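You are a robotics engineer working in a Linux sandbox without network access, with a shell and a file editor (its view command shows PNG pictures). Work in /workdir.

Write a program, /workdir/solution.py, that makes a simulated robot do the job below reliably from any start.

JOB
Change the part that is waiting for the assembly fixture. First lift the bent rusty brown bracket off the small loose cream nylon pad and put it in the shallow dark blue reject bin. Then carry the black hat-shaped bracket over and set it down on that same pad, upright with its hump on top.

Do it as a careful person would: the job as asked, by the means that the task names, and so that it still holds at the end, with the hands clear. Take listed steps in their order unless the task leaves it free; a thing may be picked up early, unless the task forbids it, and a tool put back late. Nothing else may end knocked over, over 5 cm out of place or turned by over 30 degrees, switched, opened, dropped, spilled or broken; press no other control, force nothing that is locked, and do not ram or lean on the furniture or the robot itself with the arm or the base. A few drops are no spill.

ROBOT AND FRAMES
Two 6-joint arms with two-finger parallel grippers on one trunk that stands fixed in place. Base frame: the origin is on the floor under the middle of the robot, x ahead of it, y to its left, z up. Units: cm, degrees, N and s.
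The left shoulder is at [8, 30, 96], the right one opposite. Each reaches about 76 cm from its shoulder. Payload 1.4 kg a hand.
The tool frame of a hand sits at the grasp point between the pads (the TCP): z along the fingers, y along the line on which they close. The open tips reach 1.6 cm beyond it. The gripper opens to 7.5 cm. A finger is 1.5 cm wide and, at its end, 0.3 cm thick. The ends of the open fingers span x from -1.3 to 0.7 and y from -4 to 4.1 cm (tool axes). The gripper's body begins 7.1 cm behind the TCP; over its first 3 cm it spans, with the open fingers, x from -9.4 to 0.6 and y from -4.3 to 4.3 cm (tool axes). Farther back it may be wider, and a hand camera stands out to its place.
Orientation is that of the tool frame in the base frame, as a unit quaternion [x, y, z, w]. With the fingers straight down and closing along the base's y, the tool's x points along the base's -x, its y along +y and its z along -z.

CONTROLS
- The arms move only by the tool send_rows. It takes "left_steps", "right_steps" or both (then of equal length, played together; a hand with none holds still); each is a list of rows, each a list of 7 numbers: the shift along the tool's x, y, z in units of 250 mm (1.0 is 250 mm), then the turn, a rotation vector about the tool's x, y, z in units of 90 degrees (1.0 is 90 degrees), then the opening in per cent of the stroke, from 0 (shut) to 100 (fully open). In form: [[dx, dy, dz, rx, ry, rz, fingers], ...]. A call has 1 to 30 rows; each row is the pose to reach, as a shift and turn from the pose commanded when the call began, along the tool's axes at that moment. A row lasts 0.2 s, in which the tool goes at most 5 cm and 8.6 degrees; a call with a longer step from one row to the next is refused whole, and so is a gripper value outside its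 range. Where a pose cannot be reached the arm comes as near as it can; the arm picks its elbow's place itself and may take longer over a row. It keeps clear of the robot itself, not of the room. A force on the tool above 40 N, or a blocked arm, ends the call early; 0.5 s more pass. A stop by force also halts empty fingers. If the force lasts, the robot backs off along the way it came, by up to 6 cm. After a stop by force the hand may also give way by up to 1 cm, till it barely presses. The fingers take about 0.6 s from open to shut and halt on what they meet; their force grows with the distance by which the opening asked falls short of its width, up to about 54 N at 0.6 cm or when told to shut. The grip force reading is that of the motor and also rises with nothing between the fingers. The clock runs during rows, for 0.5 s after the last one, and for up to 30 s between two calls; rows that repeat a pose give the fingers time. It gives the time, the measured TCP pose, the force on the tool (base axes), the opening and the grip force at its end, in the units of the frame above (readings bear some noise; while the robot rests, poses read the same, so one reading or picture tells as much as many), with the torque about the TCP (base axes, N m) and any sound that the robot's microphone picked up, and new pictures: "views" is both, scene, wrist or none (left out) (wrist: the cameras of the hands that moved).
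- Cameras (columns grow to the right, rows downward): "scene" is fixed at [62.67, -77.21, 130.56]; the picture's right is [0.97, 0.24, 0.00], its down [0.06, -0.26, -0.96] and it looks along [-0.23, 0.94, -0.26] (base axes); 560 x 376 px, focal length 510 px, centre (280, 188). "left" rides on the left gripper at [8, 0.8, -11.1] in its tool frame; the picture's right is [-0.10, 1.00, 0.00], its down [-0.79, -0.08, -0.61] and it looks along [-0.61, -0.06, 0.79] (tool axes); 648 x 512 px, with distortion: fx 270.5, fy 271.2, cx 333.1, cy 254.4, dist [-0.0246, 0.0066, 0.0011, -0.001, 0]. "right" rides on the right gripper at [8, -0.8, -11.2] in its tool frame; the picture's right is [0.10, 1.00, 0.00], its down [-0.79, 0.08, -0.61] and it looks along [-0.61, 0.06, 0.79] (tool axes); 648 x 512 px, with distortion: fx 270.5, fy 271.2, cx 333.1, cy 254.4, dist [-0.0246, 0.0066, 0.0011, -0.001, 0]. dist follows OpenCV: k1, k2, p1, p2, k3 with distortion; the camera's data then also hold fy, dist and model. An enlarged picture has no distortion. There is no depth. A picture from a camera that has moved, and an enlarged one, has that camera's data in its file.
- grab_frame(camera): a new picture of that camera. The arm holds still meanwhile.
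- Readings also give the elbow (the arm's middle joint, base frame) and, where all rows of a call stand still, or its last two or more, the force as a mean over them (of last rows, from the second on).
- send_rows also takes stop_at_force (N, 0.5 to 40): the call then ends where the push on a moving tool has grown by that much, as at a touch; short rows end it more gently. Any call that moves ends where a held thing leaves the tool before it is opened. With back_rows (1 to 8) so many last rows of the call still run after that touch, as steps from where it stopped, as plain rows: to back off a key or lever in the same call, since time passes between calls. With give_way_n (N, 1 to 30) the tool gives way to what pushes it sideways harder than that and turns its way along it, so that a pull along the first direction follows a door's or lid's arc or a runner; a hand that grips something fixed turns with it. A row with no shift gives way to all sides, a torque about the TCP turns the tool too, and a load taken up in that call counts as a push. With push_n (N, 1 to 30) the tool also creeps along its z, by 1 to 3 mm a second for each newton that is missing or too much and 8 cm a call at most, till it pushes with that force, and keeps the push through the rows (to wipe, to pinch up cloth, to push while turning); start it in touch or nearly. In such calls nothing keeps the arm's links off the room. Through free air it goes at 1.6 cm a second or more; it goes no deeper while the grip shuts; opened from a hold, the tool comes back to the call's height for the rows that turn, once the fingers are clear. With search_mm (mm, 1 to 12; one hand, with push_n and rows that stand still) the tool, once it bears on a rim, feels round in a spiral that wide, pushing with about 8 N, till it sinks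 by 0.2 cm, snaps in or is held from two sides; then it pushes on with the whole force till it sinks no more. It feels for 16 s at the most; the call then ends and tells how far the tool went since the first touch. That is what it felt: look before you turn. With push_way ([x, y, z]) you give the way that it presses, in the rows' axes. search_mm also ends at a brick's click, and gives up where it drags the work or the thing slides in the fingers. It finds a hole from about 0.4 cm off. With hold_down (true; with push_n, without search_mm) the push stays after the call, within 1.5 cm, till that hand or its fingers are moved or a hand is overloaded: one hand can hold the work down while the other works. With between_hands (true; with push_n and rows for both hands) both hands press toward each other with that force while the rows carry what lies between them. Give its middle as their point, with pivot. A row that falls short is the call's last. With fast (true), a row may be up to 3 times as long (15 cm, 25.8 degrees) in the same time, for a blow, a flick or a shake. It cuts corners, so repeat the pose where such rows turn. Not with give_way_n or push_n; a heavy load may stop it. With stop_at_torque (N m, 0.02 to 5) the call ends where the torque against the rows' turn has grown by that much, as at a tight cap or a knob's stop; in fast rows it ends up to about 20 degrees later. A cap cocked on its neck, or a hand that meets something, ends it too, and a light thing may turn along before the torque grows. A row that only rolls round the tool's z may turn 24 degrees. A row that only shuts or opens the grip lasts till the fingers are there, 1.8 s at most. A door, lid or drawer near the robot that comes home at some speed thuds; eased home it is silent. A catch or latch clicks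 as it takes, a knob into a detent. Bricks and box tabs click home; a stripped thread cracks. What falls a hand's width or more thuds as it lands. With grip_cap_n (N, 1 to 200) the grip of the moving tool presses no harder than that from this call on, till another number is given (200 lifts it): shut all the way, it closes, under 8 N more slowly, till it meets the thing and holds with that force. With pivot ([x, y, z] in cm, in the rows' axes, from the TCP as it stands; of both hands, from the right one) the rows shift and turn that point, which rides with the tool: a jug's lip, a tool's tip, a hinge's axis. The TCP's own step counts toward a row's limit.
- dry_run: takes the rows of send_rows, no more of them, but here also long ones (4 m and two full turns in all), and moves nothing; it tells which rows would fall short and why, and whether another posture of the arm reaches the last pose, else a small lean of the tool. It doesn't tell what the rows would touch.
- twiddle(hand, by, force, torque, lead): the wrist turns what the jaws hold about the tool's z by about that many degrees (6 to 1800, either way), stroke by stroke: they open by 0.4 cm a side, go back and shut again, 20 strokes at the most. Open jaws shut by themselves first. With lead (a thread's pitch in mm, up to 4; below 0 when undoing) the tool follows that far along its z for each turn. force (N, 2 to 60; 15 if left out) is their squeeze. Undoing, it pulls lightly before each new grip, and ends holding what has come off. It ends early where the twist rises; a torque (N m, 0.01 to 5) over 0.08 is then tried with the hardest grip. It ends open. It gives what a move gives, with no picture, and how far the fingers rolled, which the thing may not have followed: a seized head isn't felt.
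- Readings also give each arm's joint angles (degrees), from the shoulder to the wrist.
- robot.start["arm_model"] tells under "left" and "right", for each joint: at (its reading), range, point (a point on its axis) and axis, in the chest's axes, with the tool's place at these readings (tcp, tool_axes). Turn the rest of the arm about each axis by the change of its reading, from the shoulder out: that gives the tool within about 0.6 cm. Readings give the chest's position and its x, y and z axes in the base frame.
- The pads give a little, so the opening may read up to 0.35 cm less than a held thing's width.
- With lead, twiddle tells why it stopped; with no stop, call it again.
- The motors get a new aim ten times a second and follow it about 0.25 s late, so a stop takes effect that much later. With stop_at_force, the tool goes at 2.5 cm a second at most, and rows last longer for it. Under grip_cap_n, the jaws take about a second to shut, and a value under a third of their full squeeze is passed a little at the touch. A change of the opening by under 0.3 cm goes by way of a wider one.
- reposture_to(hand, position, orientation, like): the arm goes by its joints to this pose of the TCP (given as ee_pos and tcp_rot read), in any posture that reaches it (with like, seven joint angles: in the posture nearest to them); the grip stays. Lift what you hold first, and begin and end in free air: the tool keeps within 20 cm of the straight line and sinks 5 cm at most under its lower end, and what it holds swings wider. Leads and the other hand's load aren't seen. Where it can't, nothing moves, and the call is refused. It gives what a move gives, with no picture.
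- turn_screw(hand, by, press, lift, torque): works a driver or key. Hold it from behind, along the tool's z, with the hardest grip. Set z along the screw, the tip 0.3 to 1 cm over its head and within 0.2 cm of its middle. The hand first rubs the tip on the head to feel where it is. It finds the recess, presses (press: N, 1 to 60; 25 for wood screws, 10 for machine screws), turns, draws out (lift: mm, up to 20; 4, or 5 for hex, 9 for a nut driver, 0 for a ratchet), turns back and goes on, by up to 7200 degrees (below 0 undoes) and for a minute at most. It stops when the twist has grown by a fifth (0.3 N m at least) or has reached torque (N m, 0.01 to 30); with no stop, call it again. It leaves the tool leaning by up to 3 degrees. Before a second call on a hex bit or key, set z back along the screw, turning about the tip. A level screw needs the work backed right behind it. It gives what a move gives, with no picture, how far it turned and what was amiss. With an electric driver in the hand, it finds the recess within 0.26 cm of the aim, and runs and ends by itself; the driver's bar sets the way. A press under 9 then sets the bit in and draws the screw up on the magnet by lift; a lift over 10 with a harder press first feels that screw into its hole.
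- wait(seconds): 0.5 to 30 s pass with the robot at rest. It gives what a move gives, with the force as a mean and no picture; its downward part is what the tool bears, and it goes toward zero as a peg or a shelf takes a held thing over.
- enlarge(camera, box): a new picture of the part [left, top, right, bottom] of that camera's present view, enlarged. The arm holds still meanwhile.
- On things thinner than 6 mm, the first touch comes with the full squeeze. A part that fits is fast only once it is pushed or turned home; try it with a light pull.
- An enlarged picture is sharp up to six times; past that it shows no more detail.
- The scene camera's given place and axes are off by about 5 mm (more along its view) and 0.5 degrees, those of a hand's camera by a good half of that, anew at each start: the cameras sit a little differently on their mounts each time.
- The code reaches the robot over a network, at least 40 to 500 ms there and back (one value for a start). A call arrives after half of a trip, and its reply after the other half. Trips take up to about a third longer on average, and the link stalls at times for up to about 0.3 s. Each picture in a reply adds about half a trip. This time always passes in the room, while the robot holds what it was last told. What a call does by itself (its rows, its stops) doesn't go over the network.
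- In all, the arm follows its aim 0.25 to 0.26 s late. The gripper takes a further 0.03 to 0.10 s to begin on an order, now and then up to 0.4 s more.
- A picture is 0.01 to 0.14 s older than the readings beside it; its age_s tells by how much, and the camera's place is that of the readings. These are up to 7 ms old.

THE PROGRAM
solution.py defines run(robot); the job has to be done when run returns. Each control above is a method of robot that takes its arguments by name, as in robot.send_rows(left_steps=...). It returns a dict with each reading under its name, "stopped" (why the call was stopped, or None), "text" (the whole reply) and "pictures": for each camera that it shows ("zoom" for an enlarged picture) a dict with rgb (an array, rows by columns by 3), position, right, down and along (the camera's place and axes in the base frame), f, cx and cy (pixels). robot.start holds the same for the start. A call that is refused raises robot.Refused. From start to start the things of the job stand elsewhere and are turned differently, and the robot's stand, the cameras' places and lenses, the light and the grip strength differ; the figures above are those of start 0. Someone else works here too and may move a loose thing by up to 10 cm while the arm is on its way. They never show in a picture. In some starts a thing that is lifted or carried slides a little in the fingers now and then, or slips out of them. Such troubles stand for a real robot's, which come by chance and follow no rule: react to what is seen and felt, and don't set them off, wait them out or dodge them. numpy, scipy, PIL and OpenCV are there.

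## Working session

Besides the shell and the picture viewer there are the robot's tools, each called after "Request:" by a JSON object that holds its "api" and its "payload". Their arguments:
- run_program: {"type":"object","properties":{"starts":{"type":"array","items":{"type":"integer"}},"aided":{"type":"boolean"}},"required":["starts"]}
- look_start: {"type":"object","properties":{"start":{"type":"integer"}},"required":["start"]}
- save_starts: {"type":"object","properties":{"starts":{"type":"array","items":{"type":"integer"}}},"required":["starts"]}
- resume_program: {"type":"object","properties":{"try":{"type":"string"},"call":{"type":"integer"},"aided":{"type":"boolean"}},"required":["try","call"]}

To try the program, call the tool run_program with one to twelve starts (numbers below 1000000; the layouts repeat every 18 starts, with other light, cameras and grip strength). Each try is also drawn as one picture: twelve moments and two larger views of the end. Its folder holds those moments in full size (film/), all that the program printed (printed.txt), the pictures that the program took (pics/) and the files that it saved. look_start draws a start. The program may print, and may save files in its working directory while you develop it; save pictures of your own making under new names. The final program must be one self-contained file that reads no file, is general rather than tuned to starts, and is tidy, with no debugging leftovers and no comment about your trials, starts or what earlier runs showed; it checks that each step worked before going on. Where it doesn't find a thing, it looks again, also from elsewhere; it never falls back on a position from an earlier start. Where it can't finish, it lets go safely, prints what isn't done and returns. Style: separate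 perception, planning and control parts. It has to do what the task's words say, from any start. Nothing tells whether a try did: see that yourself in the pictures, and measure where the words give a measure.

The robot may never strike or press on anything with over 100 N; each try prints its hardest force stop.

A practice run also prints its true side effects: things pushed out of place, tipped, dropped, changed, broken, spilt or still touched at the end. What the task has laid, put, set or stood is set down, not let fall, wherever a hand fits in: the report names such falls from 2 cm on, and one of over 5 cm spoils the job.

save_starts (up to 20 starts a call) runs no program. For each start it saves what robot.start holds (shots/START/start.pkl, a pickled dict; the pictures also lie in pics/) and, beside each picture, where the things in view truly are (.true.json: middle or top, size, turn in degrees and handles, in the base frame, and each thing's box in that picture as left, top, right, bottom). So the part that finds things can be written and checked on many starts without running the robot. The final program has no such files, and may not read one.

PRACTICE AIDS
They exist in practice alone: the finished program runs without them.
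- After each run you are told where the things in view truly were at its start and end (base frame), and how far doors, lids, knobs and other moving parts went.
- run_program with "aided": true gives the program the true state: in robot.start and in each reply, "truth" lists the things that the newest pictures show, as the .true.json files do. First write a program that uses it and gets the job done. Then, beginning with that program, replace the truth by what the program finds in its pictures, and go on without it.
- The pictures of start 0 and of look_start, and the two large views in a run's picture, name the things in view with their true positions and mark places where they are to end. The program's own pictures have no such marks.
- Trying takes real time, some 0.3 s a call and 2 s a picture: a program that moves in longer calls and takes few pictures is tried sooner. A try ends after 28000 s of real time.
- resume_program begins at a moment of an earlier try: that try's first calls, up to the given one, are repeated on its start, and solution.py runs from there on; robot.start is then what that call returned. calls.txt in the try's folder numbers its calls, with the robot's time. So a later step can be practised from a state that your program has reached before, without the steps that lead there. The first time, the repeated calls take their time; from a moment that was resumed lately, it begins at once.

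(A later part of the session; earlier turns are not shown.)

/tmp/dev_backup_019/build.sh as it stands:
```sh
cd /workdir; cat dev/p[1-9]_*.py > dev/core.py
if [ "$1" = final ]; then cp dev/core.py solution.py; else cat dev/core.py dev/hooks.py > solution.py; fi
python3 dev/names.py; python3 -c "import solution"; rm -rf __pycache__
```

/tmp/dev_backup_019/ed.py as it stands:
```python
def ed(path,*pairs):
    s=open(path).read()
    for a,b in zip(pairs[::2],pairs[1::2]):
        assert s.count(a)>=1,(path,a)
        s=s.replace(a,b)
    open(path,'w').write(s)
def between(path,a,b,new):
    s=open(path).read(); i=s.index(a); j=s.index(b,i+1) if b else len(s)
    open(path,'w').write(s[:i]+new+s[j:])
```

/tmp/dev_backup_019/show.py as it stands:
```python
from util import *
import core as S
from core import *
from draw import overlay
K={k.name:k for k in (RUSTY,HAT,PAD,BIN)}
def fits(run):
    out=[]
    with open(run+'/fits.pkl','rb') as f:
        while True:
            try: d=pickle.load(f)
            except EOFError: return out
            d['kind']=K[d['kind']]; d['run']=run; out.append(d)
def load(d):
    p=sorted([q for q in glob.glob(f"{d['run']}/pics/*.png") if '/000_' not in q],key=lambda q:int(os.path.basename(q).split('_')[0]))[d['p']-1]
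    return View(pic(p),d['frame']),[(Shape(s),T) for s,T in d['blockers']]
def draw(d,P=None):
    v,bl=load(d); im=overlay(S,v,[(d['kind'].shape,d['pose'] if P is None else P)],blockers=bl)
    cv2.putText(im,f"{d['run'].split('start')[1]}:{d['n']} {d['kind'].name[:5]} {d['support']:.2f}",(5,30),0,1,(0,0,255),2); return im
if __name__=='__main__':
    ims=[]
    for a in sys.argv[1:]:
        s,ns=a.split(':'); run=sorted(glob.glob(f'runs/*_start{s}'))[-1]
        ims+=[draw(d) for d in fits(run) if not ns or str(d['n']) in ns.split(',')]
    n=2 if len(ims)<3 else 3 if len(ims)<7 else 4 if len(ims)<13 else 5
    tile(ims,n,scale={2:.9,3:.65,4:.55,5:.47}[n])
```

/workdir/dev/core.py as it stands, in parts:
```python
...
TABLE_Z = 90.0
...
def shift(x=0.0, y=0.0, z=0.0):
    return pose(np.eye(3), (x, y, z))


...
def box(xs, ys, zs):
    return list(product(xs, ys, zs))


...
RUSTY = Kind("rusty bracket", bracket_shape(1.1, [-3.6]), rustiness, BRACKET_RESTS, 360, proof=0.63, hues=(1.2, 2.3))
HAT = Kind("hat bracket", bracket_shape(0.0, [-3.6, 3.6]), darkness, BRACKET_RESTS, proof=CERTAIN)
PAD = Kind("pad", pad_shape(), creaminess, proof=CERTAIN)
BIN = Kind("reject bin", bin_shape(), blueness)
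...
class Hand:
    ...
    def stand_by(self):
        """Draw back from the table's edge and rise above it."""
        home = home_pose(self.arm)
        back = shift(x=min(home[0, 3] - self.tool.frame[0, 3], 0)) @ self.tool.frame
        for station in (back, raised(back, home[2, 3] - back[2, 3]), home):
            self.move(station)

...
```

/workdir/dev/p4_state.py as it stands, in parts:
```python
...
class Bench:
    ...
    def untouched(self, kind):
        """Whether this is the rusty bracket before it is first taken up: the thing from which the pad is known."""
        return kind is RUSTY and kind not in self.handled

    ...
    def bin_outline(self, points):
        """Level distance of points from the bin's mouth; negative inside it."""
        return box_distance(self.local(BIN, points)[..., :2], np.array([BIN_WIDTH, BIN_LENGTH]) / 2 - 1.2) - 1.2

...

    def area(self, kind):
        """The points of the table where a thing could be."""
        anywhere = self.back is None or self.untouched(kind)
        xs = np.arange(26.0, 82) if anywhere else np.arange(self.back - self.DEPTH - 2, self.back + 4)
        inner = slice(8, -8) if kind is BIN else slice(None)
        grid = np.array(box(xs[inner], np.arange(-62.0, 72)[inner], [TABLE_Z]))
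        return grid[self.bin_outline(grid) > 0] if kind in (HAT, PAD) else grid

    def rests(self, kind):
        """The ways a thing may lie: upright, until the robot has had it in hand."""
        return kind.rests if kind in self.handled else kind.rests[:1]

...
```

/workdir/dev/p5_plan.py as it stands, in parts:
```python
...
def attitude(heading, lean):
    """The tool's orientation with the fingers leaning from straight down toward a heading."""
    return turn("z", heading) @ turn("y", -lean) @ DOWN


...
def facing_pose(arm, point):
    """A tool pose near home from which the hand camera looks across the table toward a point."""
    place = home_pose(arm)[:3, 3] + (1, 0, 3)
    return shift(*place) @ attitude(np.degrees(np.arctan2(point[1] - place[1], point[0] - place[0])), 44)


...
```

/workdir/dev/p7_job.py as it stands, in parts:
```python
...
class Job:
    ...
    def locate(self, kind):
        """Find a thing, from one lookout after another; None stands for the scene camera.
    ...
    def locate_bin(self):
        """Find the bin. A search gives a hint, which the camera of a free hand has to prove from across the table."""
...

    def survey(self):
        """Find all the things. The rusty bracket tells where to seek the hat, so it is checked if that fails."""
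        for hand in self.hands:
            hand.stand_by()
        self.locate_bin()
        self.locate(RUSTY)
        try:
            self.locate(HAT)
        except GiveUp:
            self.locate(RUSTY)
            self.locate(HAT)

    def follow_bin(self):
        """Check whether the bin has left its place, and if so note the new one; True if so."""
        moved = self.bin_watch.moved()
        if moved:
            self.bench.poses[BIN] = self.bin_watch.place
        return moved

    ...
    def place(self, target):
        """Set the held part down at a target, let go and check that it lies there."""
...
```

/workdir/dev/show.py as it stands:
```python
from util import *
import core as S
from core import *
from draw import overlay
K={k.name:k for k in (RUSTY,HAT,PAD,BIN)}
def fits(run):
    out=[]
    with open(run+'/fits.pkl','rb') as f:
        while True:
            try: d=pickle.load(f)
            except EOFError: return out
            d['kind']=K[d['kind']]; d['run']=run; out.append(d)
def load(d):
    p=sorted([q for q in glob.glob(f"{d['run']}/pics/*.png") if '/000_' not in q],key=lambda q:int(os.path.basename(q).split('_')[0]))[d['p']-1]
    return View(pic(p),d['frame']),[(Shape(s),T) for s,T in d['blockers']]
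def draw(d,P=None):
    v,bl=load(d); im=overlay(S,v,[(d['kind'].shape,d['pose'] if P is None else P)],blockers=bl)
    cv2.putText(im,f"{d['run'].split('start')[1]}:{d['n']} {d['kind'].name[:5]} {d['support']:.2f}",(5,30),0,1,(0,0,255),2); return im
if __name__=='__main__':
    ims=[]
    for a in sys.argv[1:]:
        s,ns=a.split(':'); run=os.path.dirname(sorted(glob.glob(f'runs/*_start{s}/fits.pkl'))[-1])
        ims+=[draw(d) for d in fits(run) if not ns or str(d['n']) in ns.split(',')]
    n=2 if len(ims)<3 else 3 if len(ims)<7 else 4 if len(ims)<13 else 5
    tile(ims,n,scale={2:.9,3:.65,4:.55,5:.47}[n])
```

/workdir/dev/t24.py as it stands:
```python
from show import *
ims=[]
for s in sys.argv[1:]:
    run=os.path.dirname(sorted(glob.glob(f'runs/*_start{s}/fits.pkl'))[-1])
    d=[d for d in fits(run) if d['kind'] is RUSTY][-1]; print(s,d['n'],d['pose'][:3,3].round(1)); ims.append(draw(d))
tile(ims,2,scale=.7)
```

```bash
cd /workdir && python3 - <<'E'
import sys; sys.path.insert(0,'dev')
from ed import *
ed('dev/p5_plan.py','''    return shift(*place) @ attitude(np.degrees(np.arctan2(point[1] - place[1], point[0] - place[0])), 44)
''','''    heading = np.degrees(np.arctan2(point[1] - place[1], point[0] - place[0]))
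    return shift(*place) @ attitude(np.clip(heading, -40, 40), 44)
''')
between('dev/p7_job.py','    def survey(self):','    def follow_bin','''    def survey(self):
        """Find all the things. Each tells where to seek the next, so all are checked once more if that fails."""
        def locate_all():
            self.locate_bin()
            self.locate(RUSTY)
            self.locate(HAT)

        for hand in self.hands:
            hand.stand_by()
        try:
            locate_all()
        except (GiveUp, Setback) as reason:
            print(f"Looking again: {reason}.")
            locate_all()

''')
between('dev/p4_state.py','    def area(self, kind):','    def rests(self','''    def area(self, kind):
        """The points of the table where a thing's middle could be."""
        anywhere, inset = kind is BIN or self.untouched(kind), 8.0 * (kind is BIN)
        front, rear = (26 + inset, 82 - inset) if anywhere else (self.back - self.DEPTH - 2, self.back + 4)
        grid = np.array(box(np.arange(front, rear), np.arange(-62 + inset, 72 - inset), [TABLE_Z]))
        return grid[self.bin_outline(grid) > 0] if kind in (HAT, PAD) else grid

''')
E
sh dev/build.sh
```

```text
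(no output)
```

Request:
{"api": "run_program", "payload": {"starts": [508,509,510,511,512,513,514,515,516,517,518,519]}}

```text
start 508: the program ran to its end; ended at 326 s after 164 calls; force stops 0; side effects: none; picture: runs/050_start508/film.png
truly, at the start (base frame, cm): bent rusty bracket middle [58.0, -5.0, 91.9], turned -90.0 degrees; blue reject bin middle [49.2, 24.0, 95.0], turned 167.0 degrees; black hat bracket middle [51.0, -32.8, 91.1], turned -68.0 degrees; spare nylon rest pad middle [58.0, -5.2, 90.7], turned -90.0 degrees
truly, at the end (base frame, cm): bent rusty bracket middle [50.3, 19.1, 91.5], turned -85.0 degrees; blue reject bin middle [49.2, 24.0, 95.0], turned 167.0 degrees; black hat bracket middle [58.2, -5.3, 92.5], turned 20.0 degrees; spare nylon rest pad middle [57.8, -5.0, 90.7], turned -94.0 degrees
truly, parts that move: fixture clamp switch turns from 0 (shut) to 90 (open) degrees: 0 at the start, 0 to 0 on the way, 0 at the end; front left clamp arm turns from 0 (shut) to 115 (open) degrees: 115 at the start, 115 to 115 on the way, 115 at the end; main switch turns from 0 (shut) to 90 (open) degrees: 90 at the start, 90 to 90 on the way, 90 at the end
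Looking again: the rusty bracket has slipped.
Looking again: the hat bracket has slipped.
Done: the rusty bracket is in the reject bin and the hat bracket stands on the pad.

start 509: the program ran to its end; ended at 283 s after 163 calls; force stops 0; side effects: none; picture: runs/050_start509/film.png
truly, at the start (base frame, cm): bent rusty bracket middle [53.0, -7.3, 91.9], turned -90.0 degrees; blue reject bin middle [47.5, 17.0, 95.0], turned 7.0 degrees; black hat bracket middle [41.9, -16.5, 91.1], turned -96.0 degrees; spare nylon rest pad middle [53.0, -7.5, 90.7], turned -90.0 degrees; fixture clamp switch middle [63.3, -49.0, 98.8], turned to 0.0 degrees (shut 0.0, open 90.0)
truly, at the end (base frame, cm): bent rusty bracket middle [49.8, 21.1, 91.5], turned 87.0 degrees; blue reject bin middle [47.5, 17.0, 95.0], turned 7.0 degrees; black hat bracket middle [53.5, -7.4, 92.5], turned -143.0 degrees; spare nylon rest pad middle [53.0, -7.5, 90.7], turned -89.0 degrees; fixture clamp switch middle [63.3, -49.0, 98.8], turned to 0.0 degrees (shut 0.0, open 90.0)
truly, parts that move: fixture clamp switch turns from 0 (shut) to 90 (open) degrees: 0 at the start, 0 to 0 on the way, 0 at the end; main switch turns from 0 (shut) to 90 (open) degrees: 90 at the start, 90 to 90 on the way, 90 at the end; gun test button slides from 0 (shut) to 4 (open) mm: -0 at the start, -0 to -0 on the way, -0 at the end; far clamp switch turns from 0 (shut) to 90 (open) degrees: 90 at the start, 90 to 90 on the way, 90 at the end; reset button slides from 0 (shut) to 4 (open) mm: -0 at the start, -0 to -0 on the way, -0 at the end; front right clamp arm turns from 0 (shut) to 115 (open) degrees: 115 at the start, 115 to 115 on the way, 115 at the end; emergency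 stop button slides from 0 (shut) to 8 (open) mm: 0 at the start, 0 to 0 on the way, 0 at the end; front left clamp arm turns from 0 (shut) to 115 (open) degrees: 115 at the start, 115 to 115 on the way, 115 at the end
Looking again: the rusty bracket has slipped.
Looking again: the hat bracket is not where it was.
Done: the rusty bracket is in the reject bin and the hat bracket stands on the pad.

start 510: the program ran to its end; ended at 199 s after 124 calls; force stops 0; side effects: none; picture: runs/050_start510/film.png
truly, at the start (base frame, cm): bent rusty bracket middle [53.0, -6.1, 91.9], turned -90.0 degrees; blue reject bin middle [43.3, 26.5, 95.0], turned -13.0 degrees; black hat bracket middle [41.7, -25.2, 91.1], turned -55.0 degrees; spare nylon rest pad middle [53.0, -6.3, 90.7], turned -90.0 degrees
truly, at the end (base frame, cm): bent rusty bracket middle [43.5, 22.0, 91.5], turned -85.0 degrees; blue reject bin middle [43.3, 26.5, 95.0], turned -13.0 degrees; black hat bracket middle [53.1, -6.0, 92.5], turned -33.0 degrees; spare nylon rest pad middle [53.1, -6.2, 90.7], turned -90.0 degrees; fixture clamp switch middle [63.3, -44.0, 98.8], turned to 0.0 degrees (shut 0.0, open 90.0)
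truly, parts that move: fixture clamp switch turns from 0 (shut) to 90 (open) degrees: 0 at the start, 0 to 0 on the way, 0 at the end; main switch turns from 0 (shut) to 90 (open) degrees: 90 at the start, 90 to 90 on the way, 90 at the end; front right clamp arm turns from 0 (shut) to 115 (open) degrees: 115 at the start, 115 to 115 on the way, 115 at the end; far clamp switch turns from 0 (shut) to 90 (open) degrees: 90 at the start, 90 to 90 on the way, 90 at the end; gun test button slides from 0 (shut) to 4 (open) mm: -0 at the start, -0 to -0 on the way, -0 at the end
Done: the rusty bracket is in the reject bin and the hat bracket stands on the pad.

start 511: the program ran to its end; ended at 212 s after 127 calls; force stops 0; side effects: none; picture: runs/050_start511/film.png
truly, at the start (base frame, cm): bent rusty bracket middle [58.0, -9.5, 91.9], turned -90.0 degrees; blue reject bin middle [51.8, 15.2, 95.0], turned -132.0 degrees; black hat bracket middle [50.6, -31.3, 91.1], turned -157.0 degrees; spare nylon rest pad middle [58.0, -9.7, 90.7], turned -90.0 degrees
truly, at the end (base frame, cm): bent rusty bracket middle [51.2, 12.8, 91.5], turned -60.0 degrees; blue reject bin middle [51.8, 15.2, 95.0], turned -131.0 degrees; black hat bracket middle [58.4, -9.9, 92.5], turned -148.0 degrees; spare nylon rest pad middle [57.8, -9.9, 90.7], turned -90.0 degrees
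truly, parts that move: fixture clamp switch turns from 0 (shut) to 90 (open) degrees: 0 at the start, 0 to 0 on the way, 0 at the end; front right clamp arm turns from 0 (shut) to 115 (open) degrees: 115 at the start, 115 to 115 on the way, 115 at the end; main switch turns from 0 (shut) to 90 (open) degrees: 90 at the start, 90 to 90 on the way, 90 at the end; far clamp switch turns from 0 (shut) to 90 (open) degrees: 90 at the start, 90 to 90 on the way, 90 at the end
Done: the rusty bracket is in the reject bin and the hat bracket stands on the pad.

start 512: the program ran to its end; ended at 209 s after 128 calls; force stops 0; side effects: none; picture: runs/050_start512/film.png
truly, at the start (base frame, cm): bent rusty bracket middle [58.0, -0.3, 91.9], turned -90.0 degrees; blue reject bin middle [49.6, 22.6, 95.0], turned -1.0 degrees; black hat bracket middle [50.5, -17.8, 91.1], turned 125.0 degrees; spare nylon rest pad middle [58.0, -0.5, 90.7], turned -90.0 degrees
truly, at the end (base frame, cm): bent rusty bracket middle [48.9, 18.2, 91.5], turned -90.0 degrees; blue reject bin middle [49.6, 22.6, 95.0], turned -1.0 degrees; black hat bracket middle [58.2, -0.7, 92.5], turned -130.0 degrees; spare nylon rest pad middle [58.0, -0.7, 90.7], turned -90.0 degrees
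truly, parts that move: fixture clamp switch turns from 0 (shut) to 90 (open) degrees: 0 at the start, 0 to 0 on the way, 0 at the end; main switch turns from 0 (shut) to 90 (open) degrees: 90 at the start, 90 to 90 on the way, 90 at the end; gun test button slides from 0 (shut) to 4 (open) mm: -0 at the start, -0 to -0 on the way, -0 at the end
Done: the rusty bracket is in the reject bin and the hat bracket stands on the pad.

start 513: the program ran to its end; ended at 272 s after 144 calls; force stops 0; side effects: none; picture: runs/050_start513/film.png
truly, at the start (base frame, cm): bent rusty bracket middle [63.0, -4.4, 91.9], turned -90.0 degrees; blue reject bin middle [50.3, 35.3, 95.0], turned -179.0 degrees; black hat bracket middle [64.7, -27.5, 91.1], turned 0.0 degrees; spare nylon rest pad middle [63.0, -4.6, 90.7], turned -90.0 degrees; fixture clamp switch middle [73.3, -39.0, 98.8], turned to 0.0 degrees (shut 0.0, open 90.0)
truly, at the end (base frame, cm): bent rusty bracket middle [50.6, 31.0, 91.5], turned -72.0 degrees; blue reject bin middle [50.3, 35.3, 95.0], turned -179.0 degrees; black hat bracket middle [62.8, -5.1, 92.5], turned 31.0 degrees; spare nylon rest pad middle [62.8, -5.0, 90.7], turned -90.0 degrees
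truly, parts that move: fixture clamp switch turns from 0 (shut) to 90 (open) degrees: 0 at the start, 0 to 0 on the way, 0 at the end; main switch turns from 0 (shut) to 90 (open) degrees: 90 at the start, 90 to 90 on the way, 90 at the end; front right clamp arm turns from 0 (shut) to 115 (open) degrees: 115 at the start, 115 to 115 on the way, 115 at the end; gun test button slides from 0 (shut) to 4 (open) mm: -0 at the start, -0 to -0 on the way, -0 at the end; far clamp switch turns from 0 (shut) to 90 (open) degrees: 90 at the start, 90 to 90 on the way, 90 at the end; reset button slides from 0 (shut) to 4 (open) mm: -0 at the start, -0 to -0 on the way, -0 at the end; emergency stop button slides from 0 (shut) to 8 (open) mm: 0 at the start, 0 to 0 on the way, 0 at the end
Done: the rusty bracket is in the reject bin and the hat bracket stands on the pad.

start 514: the program ran to its end; ended at 220 s after 130 calls; force stops 0; side effects: none; picture: runs/050_start514/film.png
truly, at the start (base frame, cm): bent rusty bracket middle [53.0, 9.4, 91.9], turned -90.0 degrees; blue reject bin middle [45.8, 34.4, 95.0], turned -7.0 degrees; black hat bracket middle [41.1, -3.8, 91.1], turned -79.0 degrees; spare nylon rest pad middle [53.0, 9.2, 90.7], turned -90.0 degrees
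truly, at the end (base frame, cm): bent rusty bracket middle [47.0, 38.8, 91.5], turned -115.0 degrees; blue reject bin middle [45.8, 34.4, 95.0], turned -7.0 degrees; black hat bracket middle [53.0, 9.4, 92.5], turned 27.0 degrees; spare nylon rest pad middle [53.0, 9.3, 90.7], turned -90.0 degrees
truly, parts that move: front left clamp arm turns from 0 (shut) to 115 (open) degrees: 115 at the start, 115 to 115 on the way, 115 at the end; fixture clamp switch turns from 0 (shut) to 90 (open) degrees: 0 at the start, 0 to 0 on the way, 0 at the end
Done: the rusty bracket is in the reject bin and the hat bracket stands on the pad.

start 515: the program ran to its end; ended at 251 s after 154 calls; force stops 0; side effects: none; picture: runs/050_start515/film.png
truly, at the start (base frame, cm): bent rusty bracket middle [58.0, 0.3, 91.9], turned -90.0 degrees; blue reject bin middle [46.7, 33.6, 95.0], turned 3.0 degrees; black hat bracket middle [48.3, -14.0, 91.1], turned -62.0 degrees; spare nylon rest pad middle [58.0, 0.1, 90.7], turned -90.0 degrees
truly, at the end (base frame, cm): bent rusty bracket middle [48.4, 29.5, 91.5], turned -68.0 degrees; blue reject bin middle [46.7, 33.6, 95.0], turned 3.0 degrees; black hat bracket middle [57.9, 0.0, 92.5], turned 36.0 degrees; spare nylon rest pad middle [57.7, -0.1, 90.7], turned -84.0 degrees
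truly, parts that move: front left clamp arm turns from 0 (shut) to 115 (open) degrees: 115 at the start, 115 to 115 on the way, 115 at the end; fixture clamp switch turns from 0 (shut) to 90 (open) degrees: 0 at the start, 0 to 0 on the way, 0 at the end
Looking again: the rusty bracket has slipped.
Done: the rusty bracket is in the reject bin and the hat bracket stands on the pad.

start 516: the program ran to its end; ended at 234 s after 124 calls; force stops 0; side effects: none; picture: runs/050_start516/film.png
truly, at the start (base frame, cm): bent rusty bracket middle [53.0, -21.1, 91.9], turned -90.0 degrees; blue reject bin middle [46.7, 8.5, 95.0], turned 8.0 degrees; black hat bracket middle [42.3, -43.7, 91.1], turned -27.0 degrees; spare nylon rest pad middle [53.0, -21.3, 90.7], turned -90.0 degrees
truly, at the end (base frame, cm): blue reject bin middle [46.7, 8.5, 95.0], turned 8.0 degrees; black hat bracket middle [53.3, -21.2, 92.5], turned -24.0 degrees; spare nylon rest pad middle [52.9, -21.4, 90.7], turned -90.0 degrees; fixture clamp switch middle [63.3, -49.0, 98.8], turned to 0.0 degrees (shut 0.0, open 90.0)
truly, parts that move: front right clamp arm turns from 0 (shut) to 115 (open) degrees: 115 at the start, 115 to 115 on the way, 115 at the end; reset button slides from 0 (shut) to 4 (open) mm: -0 at the start, -0 to -0 on the way, -0 at the end; main switch turns from 0 (shut) to 90 (open) degrees: 90 at the start, 90 to 90 on the way, 90 at the end; gun test button slides from 0 (shut) to 4 (open) mm: -0 at the start, -0 to -0 on the way, -0 at the end; fixture clamp switch turns from 0 (shut) to 90 (open) degrees: 0 at the start, 0 to 0 on the way, 0 at the end; far clamp switch turns from 0 (shut) to 90 (open) degrees: 90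 at the start, 90 to 90 on the way, 90 at the end; emergency stop button slides from 0 (shut) to 8 (open) mm: 0 at the start, 0 to 0 on the way, 0 at the end
Done: the rusty bracket is in the reject bin and the hat bracket stands on the pad.

start 517: the program ran to its end; ended at 234 s after 129 calls; force stops 0; side effects: none; picture: runs/050_start517/film.png
truly, at the start (base frame, cm): bent rusty bracket middle [63.0, -7.7, 91.9], turned -90.0 degrees; blue reject bin middle [52.9, 30.2, 95.0], turned 16.0 degrees; black hat bracket middle [52.2, -9.5, 91.1], turned -53.0 degrees; spare nylon rest pad middle [63.0, -7.9, 90.7], turned -90.0 degrees
truly, at the end (base frame, cm): bent rusty bracket middle [54.5, 26.6, 91.5], turned -56.0 degrees; blue reject bin middle [52.9, 30.2, 95.0], turned 16.0 degrees; black hat bracket middle [62.3, -8.3, 92.5], turned 34.0 degrees; spare nylon rest pad middle [62.9, -8.0, 90.7], turned -90.0 degrees
truly, parts that move: front left clamp arm turns from 0 (shut) to 115 (open) degrees: 115 at the start, 115 to 115 on the way, 115 at the end
Done: the rusty bracket is in the reject bin and the hat bracket stands on the pad.

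start 518: the program ran to its end; ended at 181 s after 116 calls; force stops 0; side effects: none; picture: runs/050_start518/film.png
truly, at the start (base frame, cm): bent rusty bracket middle [53.0, 5.0, 91.9], turned -90.0 degrees; blue reject bin middle [46.8, 42.8, 95.0], turned -169.0 degrees; black hat bracket middle [42.7, -10.8, 91.1], turned 177.0 degrees; spare nylon rest pad middle [53.0, 4.8, 90.7], turned -90.0 degrees
truly, at the end (base frame, cm): bent rusty bracket middle [44.1, 38.2, 91.5], turned -79.0 degrees; blue reject bin middle [46.8, 42.8, 95.0], turned -169.0 degrees; black hat bracket middle [52.8, 4.9, 92.5], turned -154.0 degrees; spare nylon rest pad middle [52.9, 4.9, 90.7], turned -90.0 degrees
truly, parts that move: front left clamp arm turns from 0 (shut) to 115 (open) degrees: 115 at the start, 115 to 115 on the way, 115 at the end
Done: the rusty bracket is in the reject bin and the hat bracket stands on the pad.

start 519: the program ran to its end; ended at 209 s after 126 calls; force stops 0; side effects: none; picture: runs/050_start519/film.png
truly, at the start (base frame, cm): bent rusty bracket middle [58.0, 1.6, 91.9], turned -90.0 degrees; blue reject bin middle [46.9, 26.8, 95.0], turned -171.0 degrees; black hat bracket middle [53.2, -24.9, 91.1], turned 83.0 degrees; spare nylon rest pad middle [58.0, 1.4, 90.7], turned -90.0 degrees
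truly, at the end (base frame, cm): bent rusty bracket middle [47.6, 22.5, 91.5], turned -81.0 degrees; blue reject bin middle [46.9, 26.8, 95.0], turned -171.0 degrees; black hat bracket middle [58.2, 1.1, 92.5], turned 32.0 degrees; spare nylon rest pad middle [58.0, 1.1, 90.7], turned -90.0 degrees
truly, parts that move: fixture clamp switch turns from 0 (shut) to 90 (open) degrees: 0 at the start, 0 to 0 on the way, 0 at the end; front right clamp arm turns from 0 (shut) to 115 (open) degrees: 115 at the start, 115 to 115 on the way, 115 at the end
Done: the rusty bracket is in the reject bin and the hat bracket stands on the pad.
```

```bash
cd /workdir && cat dev/build.sh && sh dev/build.sh final && wc -l solution.py && awk 'length>120' solution.py | head && python3 dev/t24.py 516
```

```text
cd /workdir; cat dev/p[1-9]_*.py > dev/core.py
if [ "$1" = final ]; then cp dev/core.py solution.py; else cat dev/core.py dev/hooks.py > solution.py; fi
python3 dev/names.py; python3 -c "import solution"; rm -rf __pycache__
1856 solution.py
516 86 [47.7 13.4 91.2]
```

```bash
cd /workdir && sed -n 1,520p solution.py
```

```text
"""Swap the part on the nylon pad: rusty bracket into the reject bin, hat bracket onto the pad.

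The file has five parts: geometry and models, perception, planning, control and the job.
Lengths are in cm and angles in degrees; a pose is a 4 x 4 matrix, in the base frame unless named otherwise.
"""
from collections import namedtuple
from copy import copy
from functools import lru_cache
from itertools import product

import cv2
import numpy as np
from scipy.spatial import ConvexHull
from scipy.spatial.transform import Rotation

# ======================================================================================
# Geometry and models
# ======================================================================================

TABLE_Z = 90.0
STROKE = 7.5
BRACKET_WIDTH, BRACKET_HEIGHT, SHEET = 4.36, 2.2, 0.25
PAD_LENGTH, PAD_WIDTH, PAD_HEIGHT = 6.0, 4.6, 1.4
BIN_LENGTH, BIN_WIDTH, BIN_HEIGHT = 33.0, 21.0, 10.0
BIN_FLOOR, BIN_LIP, BIN_TAPER = 0.3, 0.83, 1.25
CAMERA_PLACE = (8.0, 0.0, -11.1)
FINGER_TIP = ((0.6, 0.0, 1.6), (-0.7, 0.0, 1.6))
UP = np.array([0.0, 0.0, 1.0])
SIDES = ("left", "right")


def unit(v):
    return v / np.maximum(np.linalg.norm(v, axis=-1, keepdims=True), 1e-9)


def pose(rotation, position):
    result = np.eye(4)
    result[:3, :3], result[:3, 3] = rotation, position
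    return result


def shift(x=0.0, y=0.0, z=0.0):
    return pose(np.eye(3), (x, y, z))


def turn(axis, angle):
    return pose(Rotation.from_euler(axis, angle, degrees=True).as_matrix(), 0)


def raised(frame, height):
    return shift(z=height) @ frame


def inverse(frame):
    return np.linalg.inv(frame)


def apply(frame, points):
    """Points (n x 3) moved by one pose or by each of a stack of poses."""
    return np.asarray(points) @ np.swapaxes(frame[..., :3, :3], -1, -2) + frame[..., None, :3, 3]


def offset(start, end):
    """The shift and the rotation vector, in base axes, that lead from one pose to another."""
    spin = Rotation.from_matrix(end[:3, :3] @ start[:3, :3].T).as_rotvec(degrees=True)
    return np.concatenate([end[:3, 3] - start[:3, 3], spin])


def displaced(start, by):
    spin = Rotation.from_rotvec(by[3:], degrees=True).as_matrix()
    return pose(spin @ start[:3, :3], start[:3, 3] + by[:3])


def swung(frame, start, end, about):
    """The pose turned about a point by the least turn that takes one direction to another."""
    spin = Rotation.from_quat([*np.cross(unit(start), unit(end)), 1 + unit(start) @ unit(end)]).as_matrix()
    return pose(spin, about - spin @ about) @ frame


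def separation(a, b):
    """Distance and angle between two poses."""
    between = offset(a, b)
    return np.linalg.norm(between[:3]), np.linalg.norm(between[3:])


def level_distance(a, b):
    return np.linalg.norm(a[..., :2, 3] - b[..., :2, 3], axis=-1)


def tilt(frame):
    return np.degrees(np.arccos(np.clip(frame[..., 2, 2], -1, 1)))


class Shape:
    """A rigid body made of convex solids, with points along its edges.

    Blunt edges show only where they form the outline. `face` is the solid whose outline stands out
    in a picture, if that is not the body itself. A plain shape has its edges far apart.
    """

    def __init__(self, solids, edges=(), spacing=0.3, blunt=(), face=None, plain=False):
        self.solids = [np.asarray(solid, float) for solid in solids]
        self.corners = np.concatenate(self.solids)
        self.radius = np.linalg.norm(self.corners, axis=1).max()
        self.face, self.plain = face or self, plain
        hulls = [np.unique(ConvexHull(solid).equations.round(5), axis=0) for solid in self.solids]
        most = max(len(planes) for planes in hulls)
        self.planes = np.array([np.resize(planes, (most, 4)) for planes in hulls])
        points, tangents, sharp = [], [], []
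        for index, (a, b) in enumerate(np.asarray([*edges, *blunt], float)):
            count = max(1, round(np.linalg.norm(b - a) / spacing))
            points += [a + (b - a) * (k + 0.5) / count for k in range(count)]
            tangents += [unit(b - a)] * count
            sharp += [index < len(edges)] * count
        self.points, self.tangents, self.sharp = np.array(points), np.array(tangents), np.array(sharp)

    def plane_heights(self, points):
        flat = self.planes.reshape(-1, 4)
        return (points @ flat[:, :3].T + flat[:, 3]).reshape(points.shape[:-1] + self.planes.shape[:2])

    def distance(self, points):
        """A lower bound on the distance of each point from the body; negative inside it."""
        return self.plane_heights(points).max(-1).min(-1)

    def blocks(self, eye, points):
        """Whether the line from the eye to each point passes through the body."""
        first, last = self.plane_heights(eye) + 0.015, self.plane_heights(points) + 0.015
        drop = np.where(first == last, 1e-9, first - last)
        enter = np.where(drop > 0, first / drop, 0).max(-1)
        leave = np.where(drop < 0, first / drop, 1).min(-1)
        return (np.maximum(enter, 0) < np.minimum(leave, 1)).any(-1)


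def loop(corners):
    return list(zip(corners, np.roll(corners, 1, axis=0)))


def box(xs, ys, zs):
    return list(product(xs, ys, zs))


def rounded(half_x, half_y, z, radius=0.0):
    """The corners of a level rectangle, rounded off if a radius is given."""
    arc = np.radians([0, 30, 60, 90] if radius else [0])
    quarter = np.column_stack([half_x + radius * (np.cos(arc) - 1), half_y + radius * (np.sin(arc) - 1),
                               np.full(len(arc), z)])
    return np.concatenate([quarter, quarter[::-1] * (-1, 1, 1), quarter * (-1, -1, 1), quarter[::-1] * (1, -1, 1)])


def bracket_shape(raised, nuts):
    """Sheet folded to a hat: x along it, y across, z to the hump.

    The tip of the +x flange is bent up by `raised`; `nuts` are the x of its weld nuts.
    """
    low, high = (SHEET - BRACKET_HEIGHT) / 2, 0.955
    middle = np.array([(-4.5, low), (-2.52, low), (-2.06, high), (2.06, high), (2.52, low), (4.5, low + raised)])
    normals = unit(np.diff(middle, axis=0)) @ [[0, 1], [-1, 0]]
    before, after = normals[[0, 0, 1, 2, 3, 4]], normals[[0, 1, 2, 3, 4, 4]]
    mitre = (before + after) / (1 + (before * after).sum(1, keepdims=True)) * SHEET / 2
    profile = np.concatenate([middle + mitre, (middle - mitre)[::-1]])
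    ends = [np.insert(profile, 1, y, axis=1) for y in (BRACKET_WIDTH / 2, -BRACKET_WIDTH / 2)]
    solids = [[end[i] for end in ends for i in (k, k + 1, 10 - k, 11 - k)] for k in range(5)]
    edges = loop(ends[0]) + loop(ends[1]) + list(zip(*ends))
    for x in nuts:
        base = np.array([(x + 0.63 * np.cos(a), 0.63 * np.sin(a), low) for a in np.radians(range(0, 360, 60))])
        top = base + (0, 0, 0.52)
        solids.append([*base, *top])
        edges += loop(top)
    return Shape(solids, edges)


def pad_shape():
    """A block with its long side along x; its top is what stands out."""
    top = rounded(PAD_LENGTH / 2 - 0.03, PAD_WIDTH / 2 - 0.03, PAD_HEIGHT / 2 - 0.07)
    sole = rounded(PAD_LENGTH / 2 - 0.03, PAD_WIDTH / 2 - 0.03, -PAD_HEIGHT / 2)
    face = Shape([[*(top + (0, 0, 0.016)), *(top - (0, 0, 0.016))]])
    return Shape([[*top, *sole]], loop(top) + loop(sole) + list(zip(top, sole)), 0.2, face=face)


def bin_walls(outer, top):
    """The four walls of the tub, up to a height above its middle, where they stand out by `outer`."""
    foot = -BIN_HEIGHT / 2
    rings = [rounded(BIN_WIDTH / 2 + wider, BIN_LENGTH / 2 + wider, z)
             for wider, z in ((outer, top), (-0.3, top), (-BIN_TAPER - 0.1, foot), (-BIN_TAPER - 0.15, foot))]
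    return [[ring[corner] for ring in rings for corner in (k - 1, k)] for k in range(4)]


def bin_shape():
    """A tapered tub with a lip round its rim; its long side lies along y."""
    def ring(wider, z, radius):
        return rounded(BIN_WIDTH / 2 + wider, BIN_LENGTH / 2 + wider, z, radius)
    rim, under = ring(BIN_LIP, 4.66, 2.0), ring(BIN_LIP, 4.3, 2.0)
    neck, sole = ring(0.0, 4.3, 1.0), ring(-BIN_TAPER, -BIN_HEIGHT / 2, 1.0)
    mouth, floor = ring(-0.3, 4.65, 1.0), ring(-1.4, -4.6, 0.0)
    outside = loop(rim) + loop(under) + loop(sole) + list(zip(neck, sole))
    inside = loop(mouth) + loop(floor) + list(zip(floor, ring(-0.5, 4.0, 0.0)))
    return Shape(bin_walls(-0.25, 4.3), inside, 1.0, outside, Shape([[*rim, *under], [*neck, *sole]]), plain=True)


def mirrored(points, gap):
    """Points of one finger, with y counted outward from its pad, placed on both fingers."""
    return [(np.asarray(points, float) + (0, gap / 2, 0)) * (1, sign, 1) for sign in (1, -1)]


def finger_shape(gap, margin=0.0):
    """Both fingers in the tool frame, thickened by `margin`; the edges are their outline in the hand camera."""
    def section(near, far, thickness, z):
        return [(near + margin, -margin, z), (near + margin, thickness + margin, z),
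                (far - margin, 0.7 * thickness + margin, z), (far - margin, -margin, z)]
    tip, knee = section(0.6, -0.68, 0.2, 1.6 + margin), section(0.78, -2.8, 0.64, -1.34)
    root, base = section(0.79, -4.6, 2.03, -4.7), section(0.6, -6.0, 2.4, -7.1)
    edges = [(tip[0], tip[1]), (tip[0], tip[3]), (tip[1], knee[1]), (tip[3], knee[3]), (knee[1], root[1])]
    solids = [solid for part in (tip + knee, knee + root, root + base) for solid in mirrored(part, gap)]
    return Shape(solids, [], 0.12, np.concatenate(mirrored(edges, gap)))


def hand_parts(gap):
    """Points over the outside of a hand, in the tool frame: each finger, the slide, the barrel and the camera."""
    def line(a, b, count):
        return list(np.linspace(a, b, count))
    finger = (line((0.6, 0.2, 1.6), (0.8, 0.65, -1.3), 3) + line((0.8, 1.1, -2.4), (0.8, 2.0, -4.7), 3)
              + line((-0.7, 0.2, 1.6), (-4.6, 1.2, -4.7), 5) + line((0.8, 2.45, -6.0), (-9.0, 2.45, -6.0), 7)
              + line((0.8, 2.45, -7.4), (-9.0, 2.45, -7.4), 7) + [(0.6, -0.3, 1.6), (-0.7, -0.3, 1.6)])
    slide = (line((0.6, -4.3, -8.0), (0.6, 4.3, -8.0), 5) + line((0.6, -4.3, -10.0), (0.6, 4.3, -10.0), 5)
             + box((-9.4, -4.4), (-4.3, 4.3), (-7.1, -10.0)))
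    barrel = [(2.9 * np.cos(a) - 4.4, 2.9 * np.sin(a), z) for a in np.radians(range(0, 360, 60)) for z in (-13, -17)]
    camera = box((7.2, 9.9), (-1.9, 1.9), (-10.6, -13.2)) + box((1.5, 3, 4.5, 6), (-0.9, 0.9), [-11.6])
    return [*mirrored(finger, gap), slide, barrel, camera]


@lru_cache
def hand_points(gap):
    return np.concatenate(hand_parts(gap))


def swollen(points, radius):
    """Points whose hull stands out from that of the given ones by about a radius."""
    ball = unit(np.vstack([np.eye(3), -np.eye(3), box((-1, 1), (-1, 1), (-1, 1))]))
    return (np.asarray(points)[:, None] + 1.1 * radius * ball).reshape(-1, 3)


def arm_shape(model, angles):
    """An arm, roughly, at the given joint angles in the chest's frame.

    Its forearm sets out beside the elbow, and a motor stands out from its wrist.
    """
    frame, joints = np.eye(4), []
    for point, axis, angle in zip(model["point"], model["axis"], np.subtract(angles, model["at"])):
        joints.append(apply(frame, [point])[0])
        spin = Rotation.from_rotvec(np.multiply(axis, angle), degrees=True).as_matrix()
        frame = frame @ pose(spin, point - spin @ point)
    swivel, shoulder, _, elbow, wrist, cross, roll = joints
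    crank = elbow + 6 * unit(np.cross(wrist - elbow, np.cross(UP, shoulder - swivel)))
    motor = 2 * cross - (wrist + 2 * roll) / 3
    line = [swivel, shoulder, elbow, crank, wrist, motor, roll, wrist]
    return Shape([swollen(link, 4.2) for link in zip(line, line[1:])])


# ======================================================================================
# Perception
# ======================================================================================

Sighting = namedtuple("Sighting", "pose support seen detail", defaults=(0.0, 0.0, 0.0))
CERTAIN, CLEAR, PLAUSIBLE = 0.8, 0.68, 0.5


def shown(found, support=PLAUSIBLE, seen=0.3):
    return found.support > support and found.seen > seen


def near(found, poses):
    return any(level_distance(found.pose, other) < 4 for other in poses)


class View:
    """An undistorted picture together with its camera."""

    def __init__(self, picture, frame=None, blur=0.9):
        self.focal = np.array([picture["f"], picture.get("fy", picture["f"])], float)
        self.centre = np.array([picture["cx"], picture["cy"]], float) - 0.5
        rgb = np.ascontiguousarray(picture["rgb"], np.float32)
        if "dist" in picture:
            lens = np.diag([*self.focal, 1.0])
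            lens[:2, 2] = self.centre
            rgb = cv2.undistort(rgb, lens, np.asarray(picture["dist"], float))
        self.rgb = cv2.GaussianBlur(rgb, (0, 0), blur)
        self.size = np.array(rgb.shape[1::-1])
        self.frame = camera_frame(picture) if frame is None else frame

    @property
    def eye(self):
        return self.frame[:3, 3]

    def project(self, points):
        local = (np.asarray(points) - self.eye) @ self.frame[:3, :3]
        return local[..., :2] / np.maximum(local[..., 2:], 0.5) * self.focal + self.centre

    def ray(self, pixel):
        """Direction through a pixel, scaled to a depth of one."""
        return self.frame[:3, :3] @ np.append((np.asarray(pixel) - self.centre) / self.focal, 1)

    def behind(self, point, height):
        """Where the line of sight through a point has the given height."""
        return self.eye + (point - self.eye) * (height - self.eye[2]) / (point[2] - self.eye[2])

    def depth(self, point):
        return max((point - self.eye) @ self.frame[:3, 2], 0.5)

    def scale(self, point):
        """Pixels per cm at a point."""
        return self.focal[0] / self.depth(point)

    def shows(self, pixels, border=2):
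        return ((pixels >= border) & (pixels < self.size - 1 - border)).all(-1)

    def colours(self, pixels):
        return cv2.remap(self.rgb, pixels.astype(np.float32), None, cv2.INTER_LINEAR,
                         borderMode=cv2.BORDER_REPLICATE)

    def facing(self, point, scale, half):
        """A small square view from the same eye straight at a point, with `scale` pixels per cm there."""
        sight = point - self.eye
        frame, focal = swung(self.frame, self.frame[:3, 2], sight, self.eye), scale * np.linalg.norm(sight)
        rays = np.dstack(np.meshgrid(np.arange(-half, half + 1), np.arange(-half, half + 1), focal))
        soft = copy(self)
        soft.rgb = cv2.GaussianBlur(self.rgb, (0, 0), np.clip(0.4 * self.focal[0] / focal - 0.4, 0.1, 5))
        rgb = soft.colours(self.project(apply(frame, rays)))
        return View({"rgb": rgb, "f": focal, "cx": half + 0.5, "cy": half + 0.5}, frame, 0.7)


def camera_frame(picture):
    axes = np.column_stack([picture["right"], picture["down"], picture["along"]])
    return pose(Rotation.from_matrix(axes).as_matrix(), picture["position"])


def visible_edges(view, shape, frame, blockers=(), border=2):
    """The edge points that a view shows: places, pixels, picture normals and which lie on the outline.

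    On the outline the normal points into the body.
    """
    eye = apply(inverse(frame), [view.eye])[0]
    keep = ~shape.blocks(eye, shape.points)
    points = apply(frame, shape.points)
    keep &= view.shows(view.project(points), border)
    for other, place in blockers:
        local = apply(inverse(place), np.vstack([view.eye, points]))
        keep &= ~other.blocks(local[0], local[1:])
    local, tangents, points = shape.points[keep], shape.tangents[keep], points[keep]
    aside = unit(np.cross(tangents, local - eye))
    ahead, behind = (shape.face.blocks(eye, eye + 4 * (local + step * aside - eye)) for step in (0.06, -0.005))
    back, fore = (shape.face.blocks(eye, eye + 4 * (local + step * aside - eye)) for step in (-0.06, 0.005))
    aside[back & ~fore] *= -1
    pixels = view.project(points)
    along = unit(view.project(points + 0.05 * tangents @ frame[:3, :3].T) - pixels)
    inward = view.project(points + 0.05 * aside @ frame[:3, :3].T) - pixels
    normals = unit(inward - along * (inward * along).sum(1, keepdims=True))
    outline = (ahead & ~behind) | (back & ~fore)
    shown = outline | shape.sharp[keep]
    return points[shown], pixels[shown], normals[shown], outline[shown]


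def edge_candidates(view, pixels, normals, outline, reach, cue):
    """Along each normal: where the picture has edges (pixels from the point) and how marked they are (0 to 1)."""
    steps = np.arange(-reach - 2, reach + 3.0)
    lines = pixels[:, None] + normals[:, None] * steps[:, None]
    along = (normals[:, ::-1] * (1, -1))[:, None]
    colour = np.mean([view.colours(lines + k * along) for k in (-3, -1.5, 0, 1.5, 3)], axis=0)
    change = (colour[:, 2:] - colour[:, :-2]) / 2
    size = np.linalg.norm(change, axis=-1)
    before, here, after = size[:, :-2], size[:, 1:-1], size[:, 2:]
    peak = (here > before) & (here >= after)
    places = steps[2:-2] + peak * (after - before) / np.maximum(2 * (2 * here - before - after), 1e-6)
    relative = (change / (colour[:, 1:-1] + 25))[:, 1:-1]
    contrast = relative.mean(-1) ** 2 + 16 * relative.var(-1)
    strength = peak * contrast / (contrast + 0.03 ** 2)
    likeness = cue(colour[outline])
    strength[outline] *= np.clip(0.3 + 2.5 * (likeness[:, 4:] - likeness[:, :-4]), 0.15, 1)
    return places, strength


def fit_edges(view, shape, guess, spread, cue, blockers=(), slack=0.25):
    """Refine a pose until the model's edges lie on the picture's.

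    `spread` is how far each of the six coordinates may stray from the guess and `slack` how far (cm)
    an edge may be from where the guess puts it. The sighting tells which share of the outline
    is in view (seen), which share of that has an edge under it (support), and the same of all edges (detail).
    """
    frame, stiffness = guess, np.diag(1 / np.square(np.asarray(spread, float)))
    scale = view.scale(guess[:3, 3])
    finest = max(0.8, 0.025 * scale)
    for blur in np.geomspace(max(slack * scale, 2.0), finest, 7):
        points, pixels, normals, outline = visible_edges(view, shape, frame, blockers)
        if outline.sum() < 8:
            return Sighting(guess)
        places, strength = edge_candidates(view, pixels, normals, outline, int(3 * blur + 2), cue)
        slopes = np.stack([((view.project(points + 0.01 * axis) - pixels) * normals).sum(1) / 0.01
                           for axis in np.eye(3)], axis=1)
        slopes = np.hstack([slopes, np.radians(np.cross(points - frame[:3, 3], slopes))])
        strayed, step = offset(guess, frame), np.zeros(6)
        shares = np.where(outline, 1.0, 0.5 if shape.plain else 0.5 * finest / blur)
        for _ in range(6):
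            weights = strength * np.exp(-0.5 * ((places - (slopes @ step)[:, None]) / blur) ** 2)
            total = weights.sum(1)
            targets = (weights * places).sum(1) / np.maximum(total, 1e-9)
            trust = total / (total + 0.3) * shares / blur ** 2
            step = np.linalg.solve((slopes.T * trust) @ slopes + stiffness,
                                   (slopes.T * trust) @ targets - stiffness @ strayed)
        frame = displaced(frame, step)
    matched = (strength * (np.abs(places - (slopes @ step)[:, None]) < 1.8 * finest)).max(1)
    whole = visible_edges(view, shape, frame, border=-np.inf)[3].sum()
    return Sighting(frame, matched[outline].mean(), outline.sum() / max(whole, 1), matched.mean())


def white_balance(rgb):
    """Gains that take a camera's colour cast out of its pictures; most of the room is grey."""
    pixels = rgb[(rgb.max(-1) > np.percentile(rgb, 25)) & (rgb.max(-1) <= np.percentile(rgb, 90))] + 1.0
    return np.median(pixels.mean(1, keepdims=True) / pixels, axis=0) if len(pixels) else np.ones(3)


def rustiness(rgb):
    return 10 * (rgb[..., 0] - rgb[..., 1]) / (rgb[..., 0] + rgb[..., 1] + 20)


def blueness(rgb):
    return 8 * (rgb[..., 2] - rgb[..., 0]) / (rgb[..., 2] + rgb[..., 0] + 20)


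def darkness(rgb):
    return -2.5 * np.log(rgb.max(-1) + 10)


def creaminess(rgb):
    return 2.5 * np.log(rgb[..., 1] + 10) + 12 * (rgb[..., 1] - rgb[..., 2]) / (rgb[..., 1] + rgb[..., 2] + 20)


# A kind of thing: its cue is the measure of colour that sets it off from the table, its rests are the
# ways it can lie, it looks the same again after a turn by its period, its proof is the support
# that a sighting needs to tell it from the things round it, and its hues are the range of its cue.
Kind = namedtuple("Kind", "name shape cue rests period proof hues", defaults=((0,), 180, CLEAR, (-np.inf, np.inf)))
BRACKET_RESTS = (0, 180, 90, -90)
RUSTY = Kind("rusty bracket", bracket_shape(1.1, [-3.6]), rustiness, BRACKET_RESTS, 360, proof=0.63, hues=(1.2, 2.3))
HAT = Kind("hat bracket", bracket_shape(0.0, [-3.6, 3.6]), darkness, BRACKET_RESTS, proof=CERTAIN)
PAD = Kind("pad", pad_shape(), creaminess, proof=CERTAIN)
BIN = Kind("reject bin", bin_shape(), blueness)
BIN_WALLS = Shape(bin_walls(BIN_LIP, BIN_HEIGHT / 2))
PALM = Shape([box((-12, 1.2), (-7, 7), (-5, -20))])


def lowest(kind, frame):
    return apply(frame, kind.shape.corners)[..., 2].min(-1)


def resting(kind, frame, height=TABLE_Z):
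    """The pose raised or lowered until the thing touches a level surface."""
    return raised(frame, height - lowest(kind, frame))


def levelled(kind, frame, within):
    """The pose set exactly on the nearest of the thing's rests, if that is no more than `within` away."""
    up = max((frame[:3, :3] @ turn("x", rest)[2, :3] for rest in kind.rests), key=lambda axis: axis[2])
    return swung(frame, up, UP, frame[:3, 3]) if up[2] > np.cos(np.radians(within)) else frame


def likely_spots(view, kind, area, count, blockers=()):
    """The points of an area of the table where a patch of the thing's colour and size stands out most."""
    radius, height = kind.shape.radius, -lowest(kind, np.eye(4))
    grid = area + (0, 0, height + 0.4)
    grid = grid[view.shows(view.project(grid), 4)]
    for other, place in blockers:
        local = apply(inverse(place), np.vstack([view.eye, grid]))
        grid = grid[~other.blocks(local[0], local[1:])]
    if not len(grid):
        return []
    circle = np.array([(np.cos(a), np.sin(a), 0) for a in np.radians(range(0, 360, 20))])
    rise = (unit((grid - view.eye) * (1, 1, 0)) @ circle.T)[..., None] * (0, 0, height)
    inner = kind.cue(view.colours(view.project(grid[:, None] + 0.25 * radius * circle)))
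    outer = kind.cue(view.colours(view.project(grid[:, None] + 1.2 * radius * circle + rise)))
    score = np.clip(inner - np.percentile(outer, 65, axis=1)[:, None], -0.5, 2).mean(1)
    spots = []
    while len(spots) < count and score.max() > 0.25:
        spots.append(grid[score.argmax()])
        score[np.linalg.norm(grid - spots[-1], axis=1) < 1.1 * radius] = 0
    return spots


def match_outlines(view, kind, guesses, reach, blockers=()):
    """Swing each guess up to `reach` (cm) about the eye, and nearer or farther, to where its outline matches best.

    Gives (score, pose) for each, the best first. A match counts for less if only some sides have an edge.
    """
    middle, scale = guesses[0][:3, 3], 30 / kind.shape.radius
    slide = int(reach * scale) + 1
    patch = view.facing(middle, scale, slide + 50)
    down, across = np.gradient(kind.cue(patch.rgb))
    strength, direction = np.tanh(np.hypot(across, down) / 0.12), np.arctan2(down, across)
    responses = np.array([strength * np.maximum(np.cos(direction - k * np.pi / 8), 0) ** 6 for k in range(16)])
    windows = np.lib.stride_tricks.sliding_window_view(responses, (2 * slide + 1,) * 2, axis=(1, 2))
    stretches = np.exp(np.arange(-2, 3) * min(0.4 * reach / patch.depth(middle), 0.07))

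    def scores(pixels, ways):
        cells = np.clip(np.rint(pixels).astype(int) - slide, 0, windows.shape[1] - 1)
        quarters = [part.mean(0) for part in np.array_split(windows[ways, cells[:, 1], cells[:, 0]], 4)]
        return np.mean(quarters, axis=0) - 0.7 * np.std(quarters, axis=0)

    matches = []
    for guess in guesses:
        points, pixels, normals, outline = visible_edges(patch, kind.shape, guess, blockers)
        ways = np.rint(np.arctan2(normals[:, 1], normals[:, 0]) * 8 / np.pi).astype(int) % 16
        used = sorted(np.flatnonzero(outline & view.shows(view.project(points))), key=ways.__getitem__)
        if len(used) < 8:
            continue
        table = np.array([scores(patch.centre + (pixels[used] - patch.centre) / stretch, ways[used])
                          for stretch in stretches])
        size, row, column = np.unravel_index(table.argmax(), table.shape)
        farther = shift(*(middle - view.eye) * (stretches[size] - 1)) @ guess
        toward = patch.ray(patch.centre + (column - slide, row - slide))
        matches.append((table.max(), swung(farther, middle - view.eye, toward, view.eye)))
    return sorted(matches, key=lambda match: -match[0])
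```

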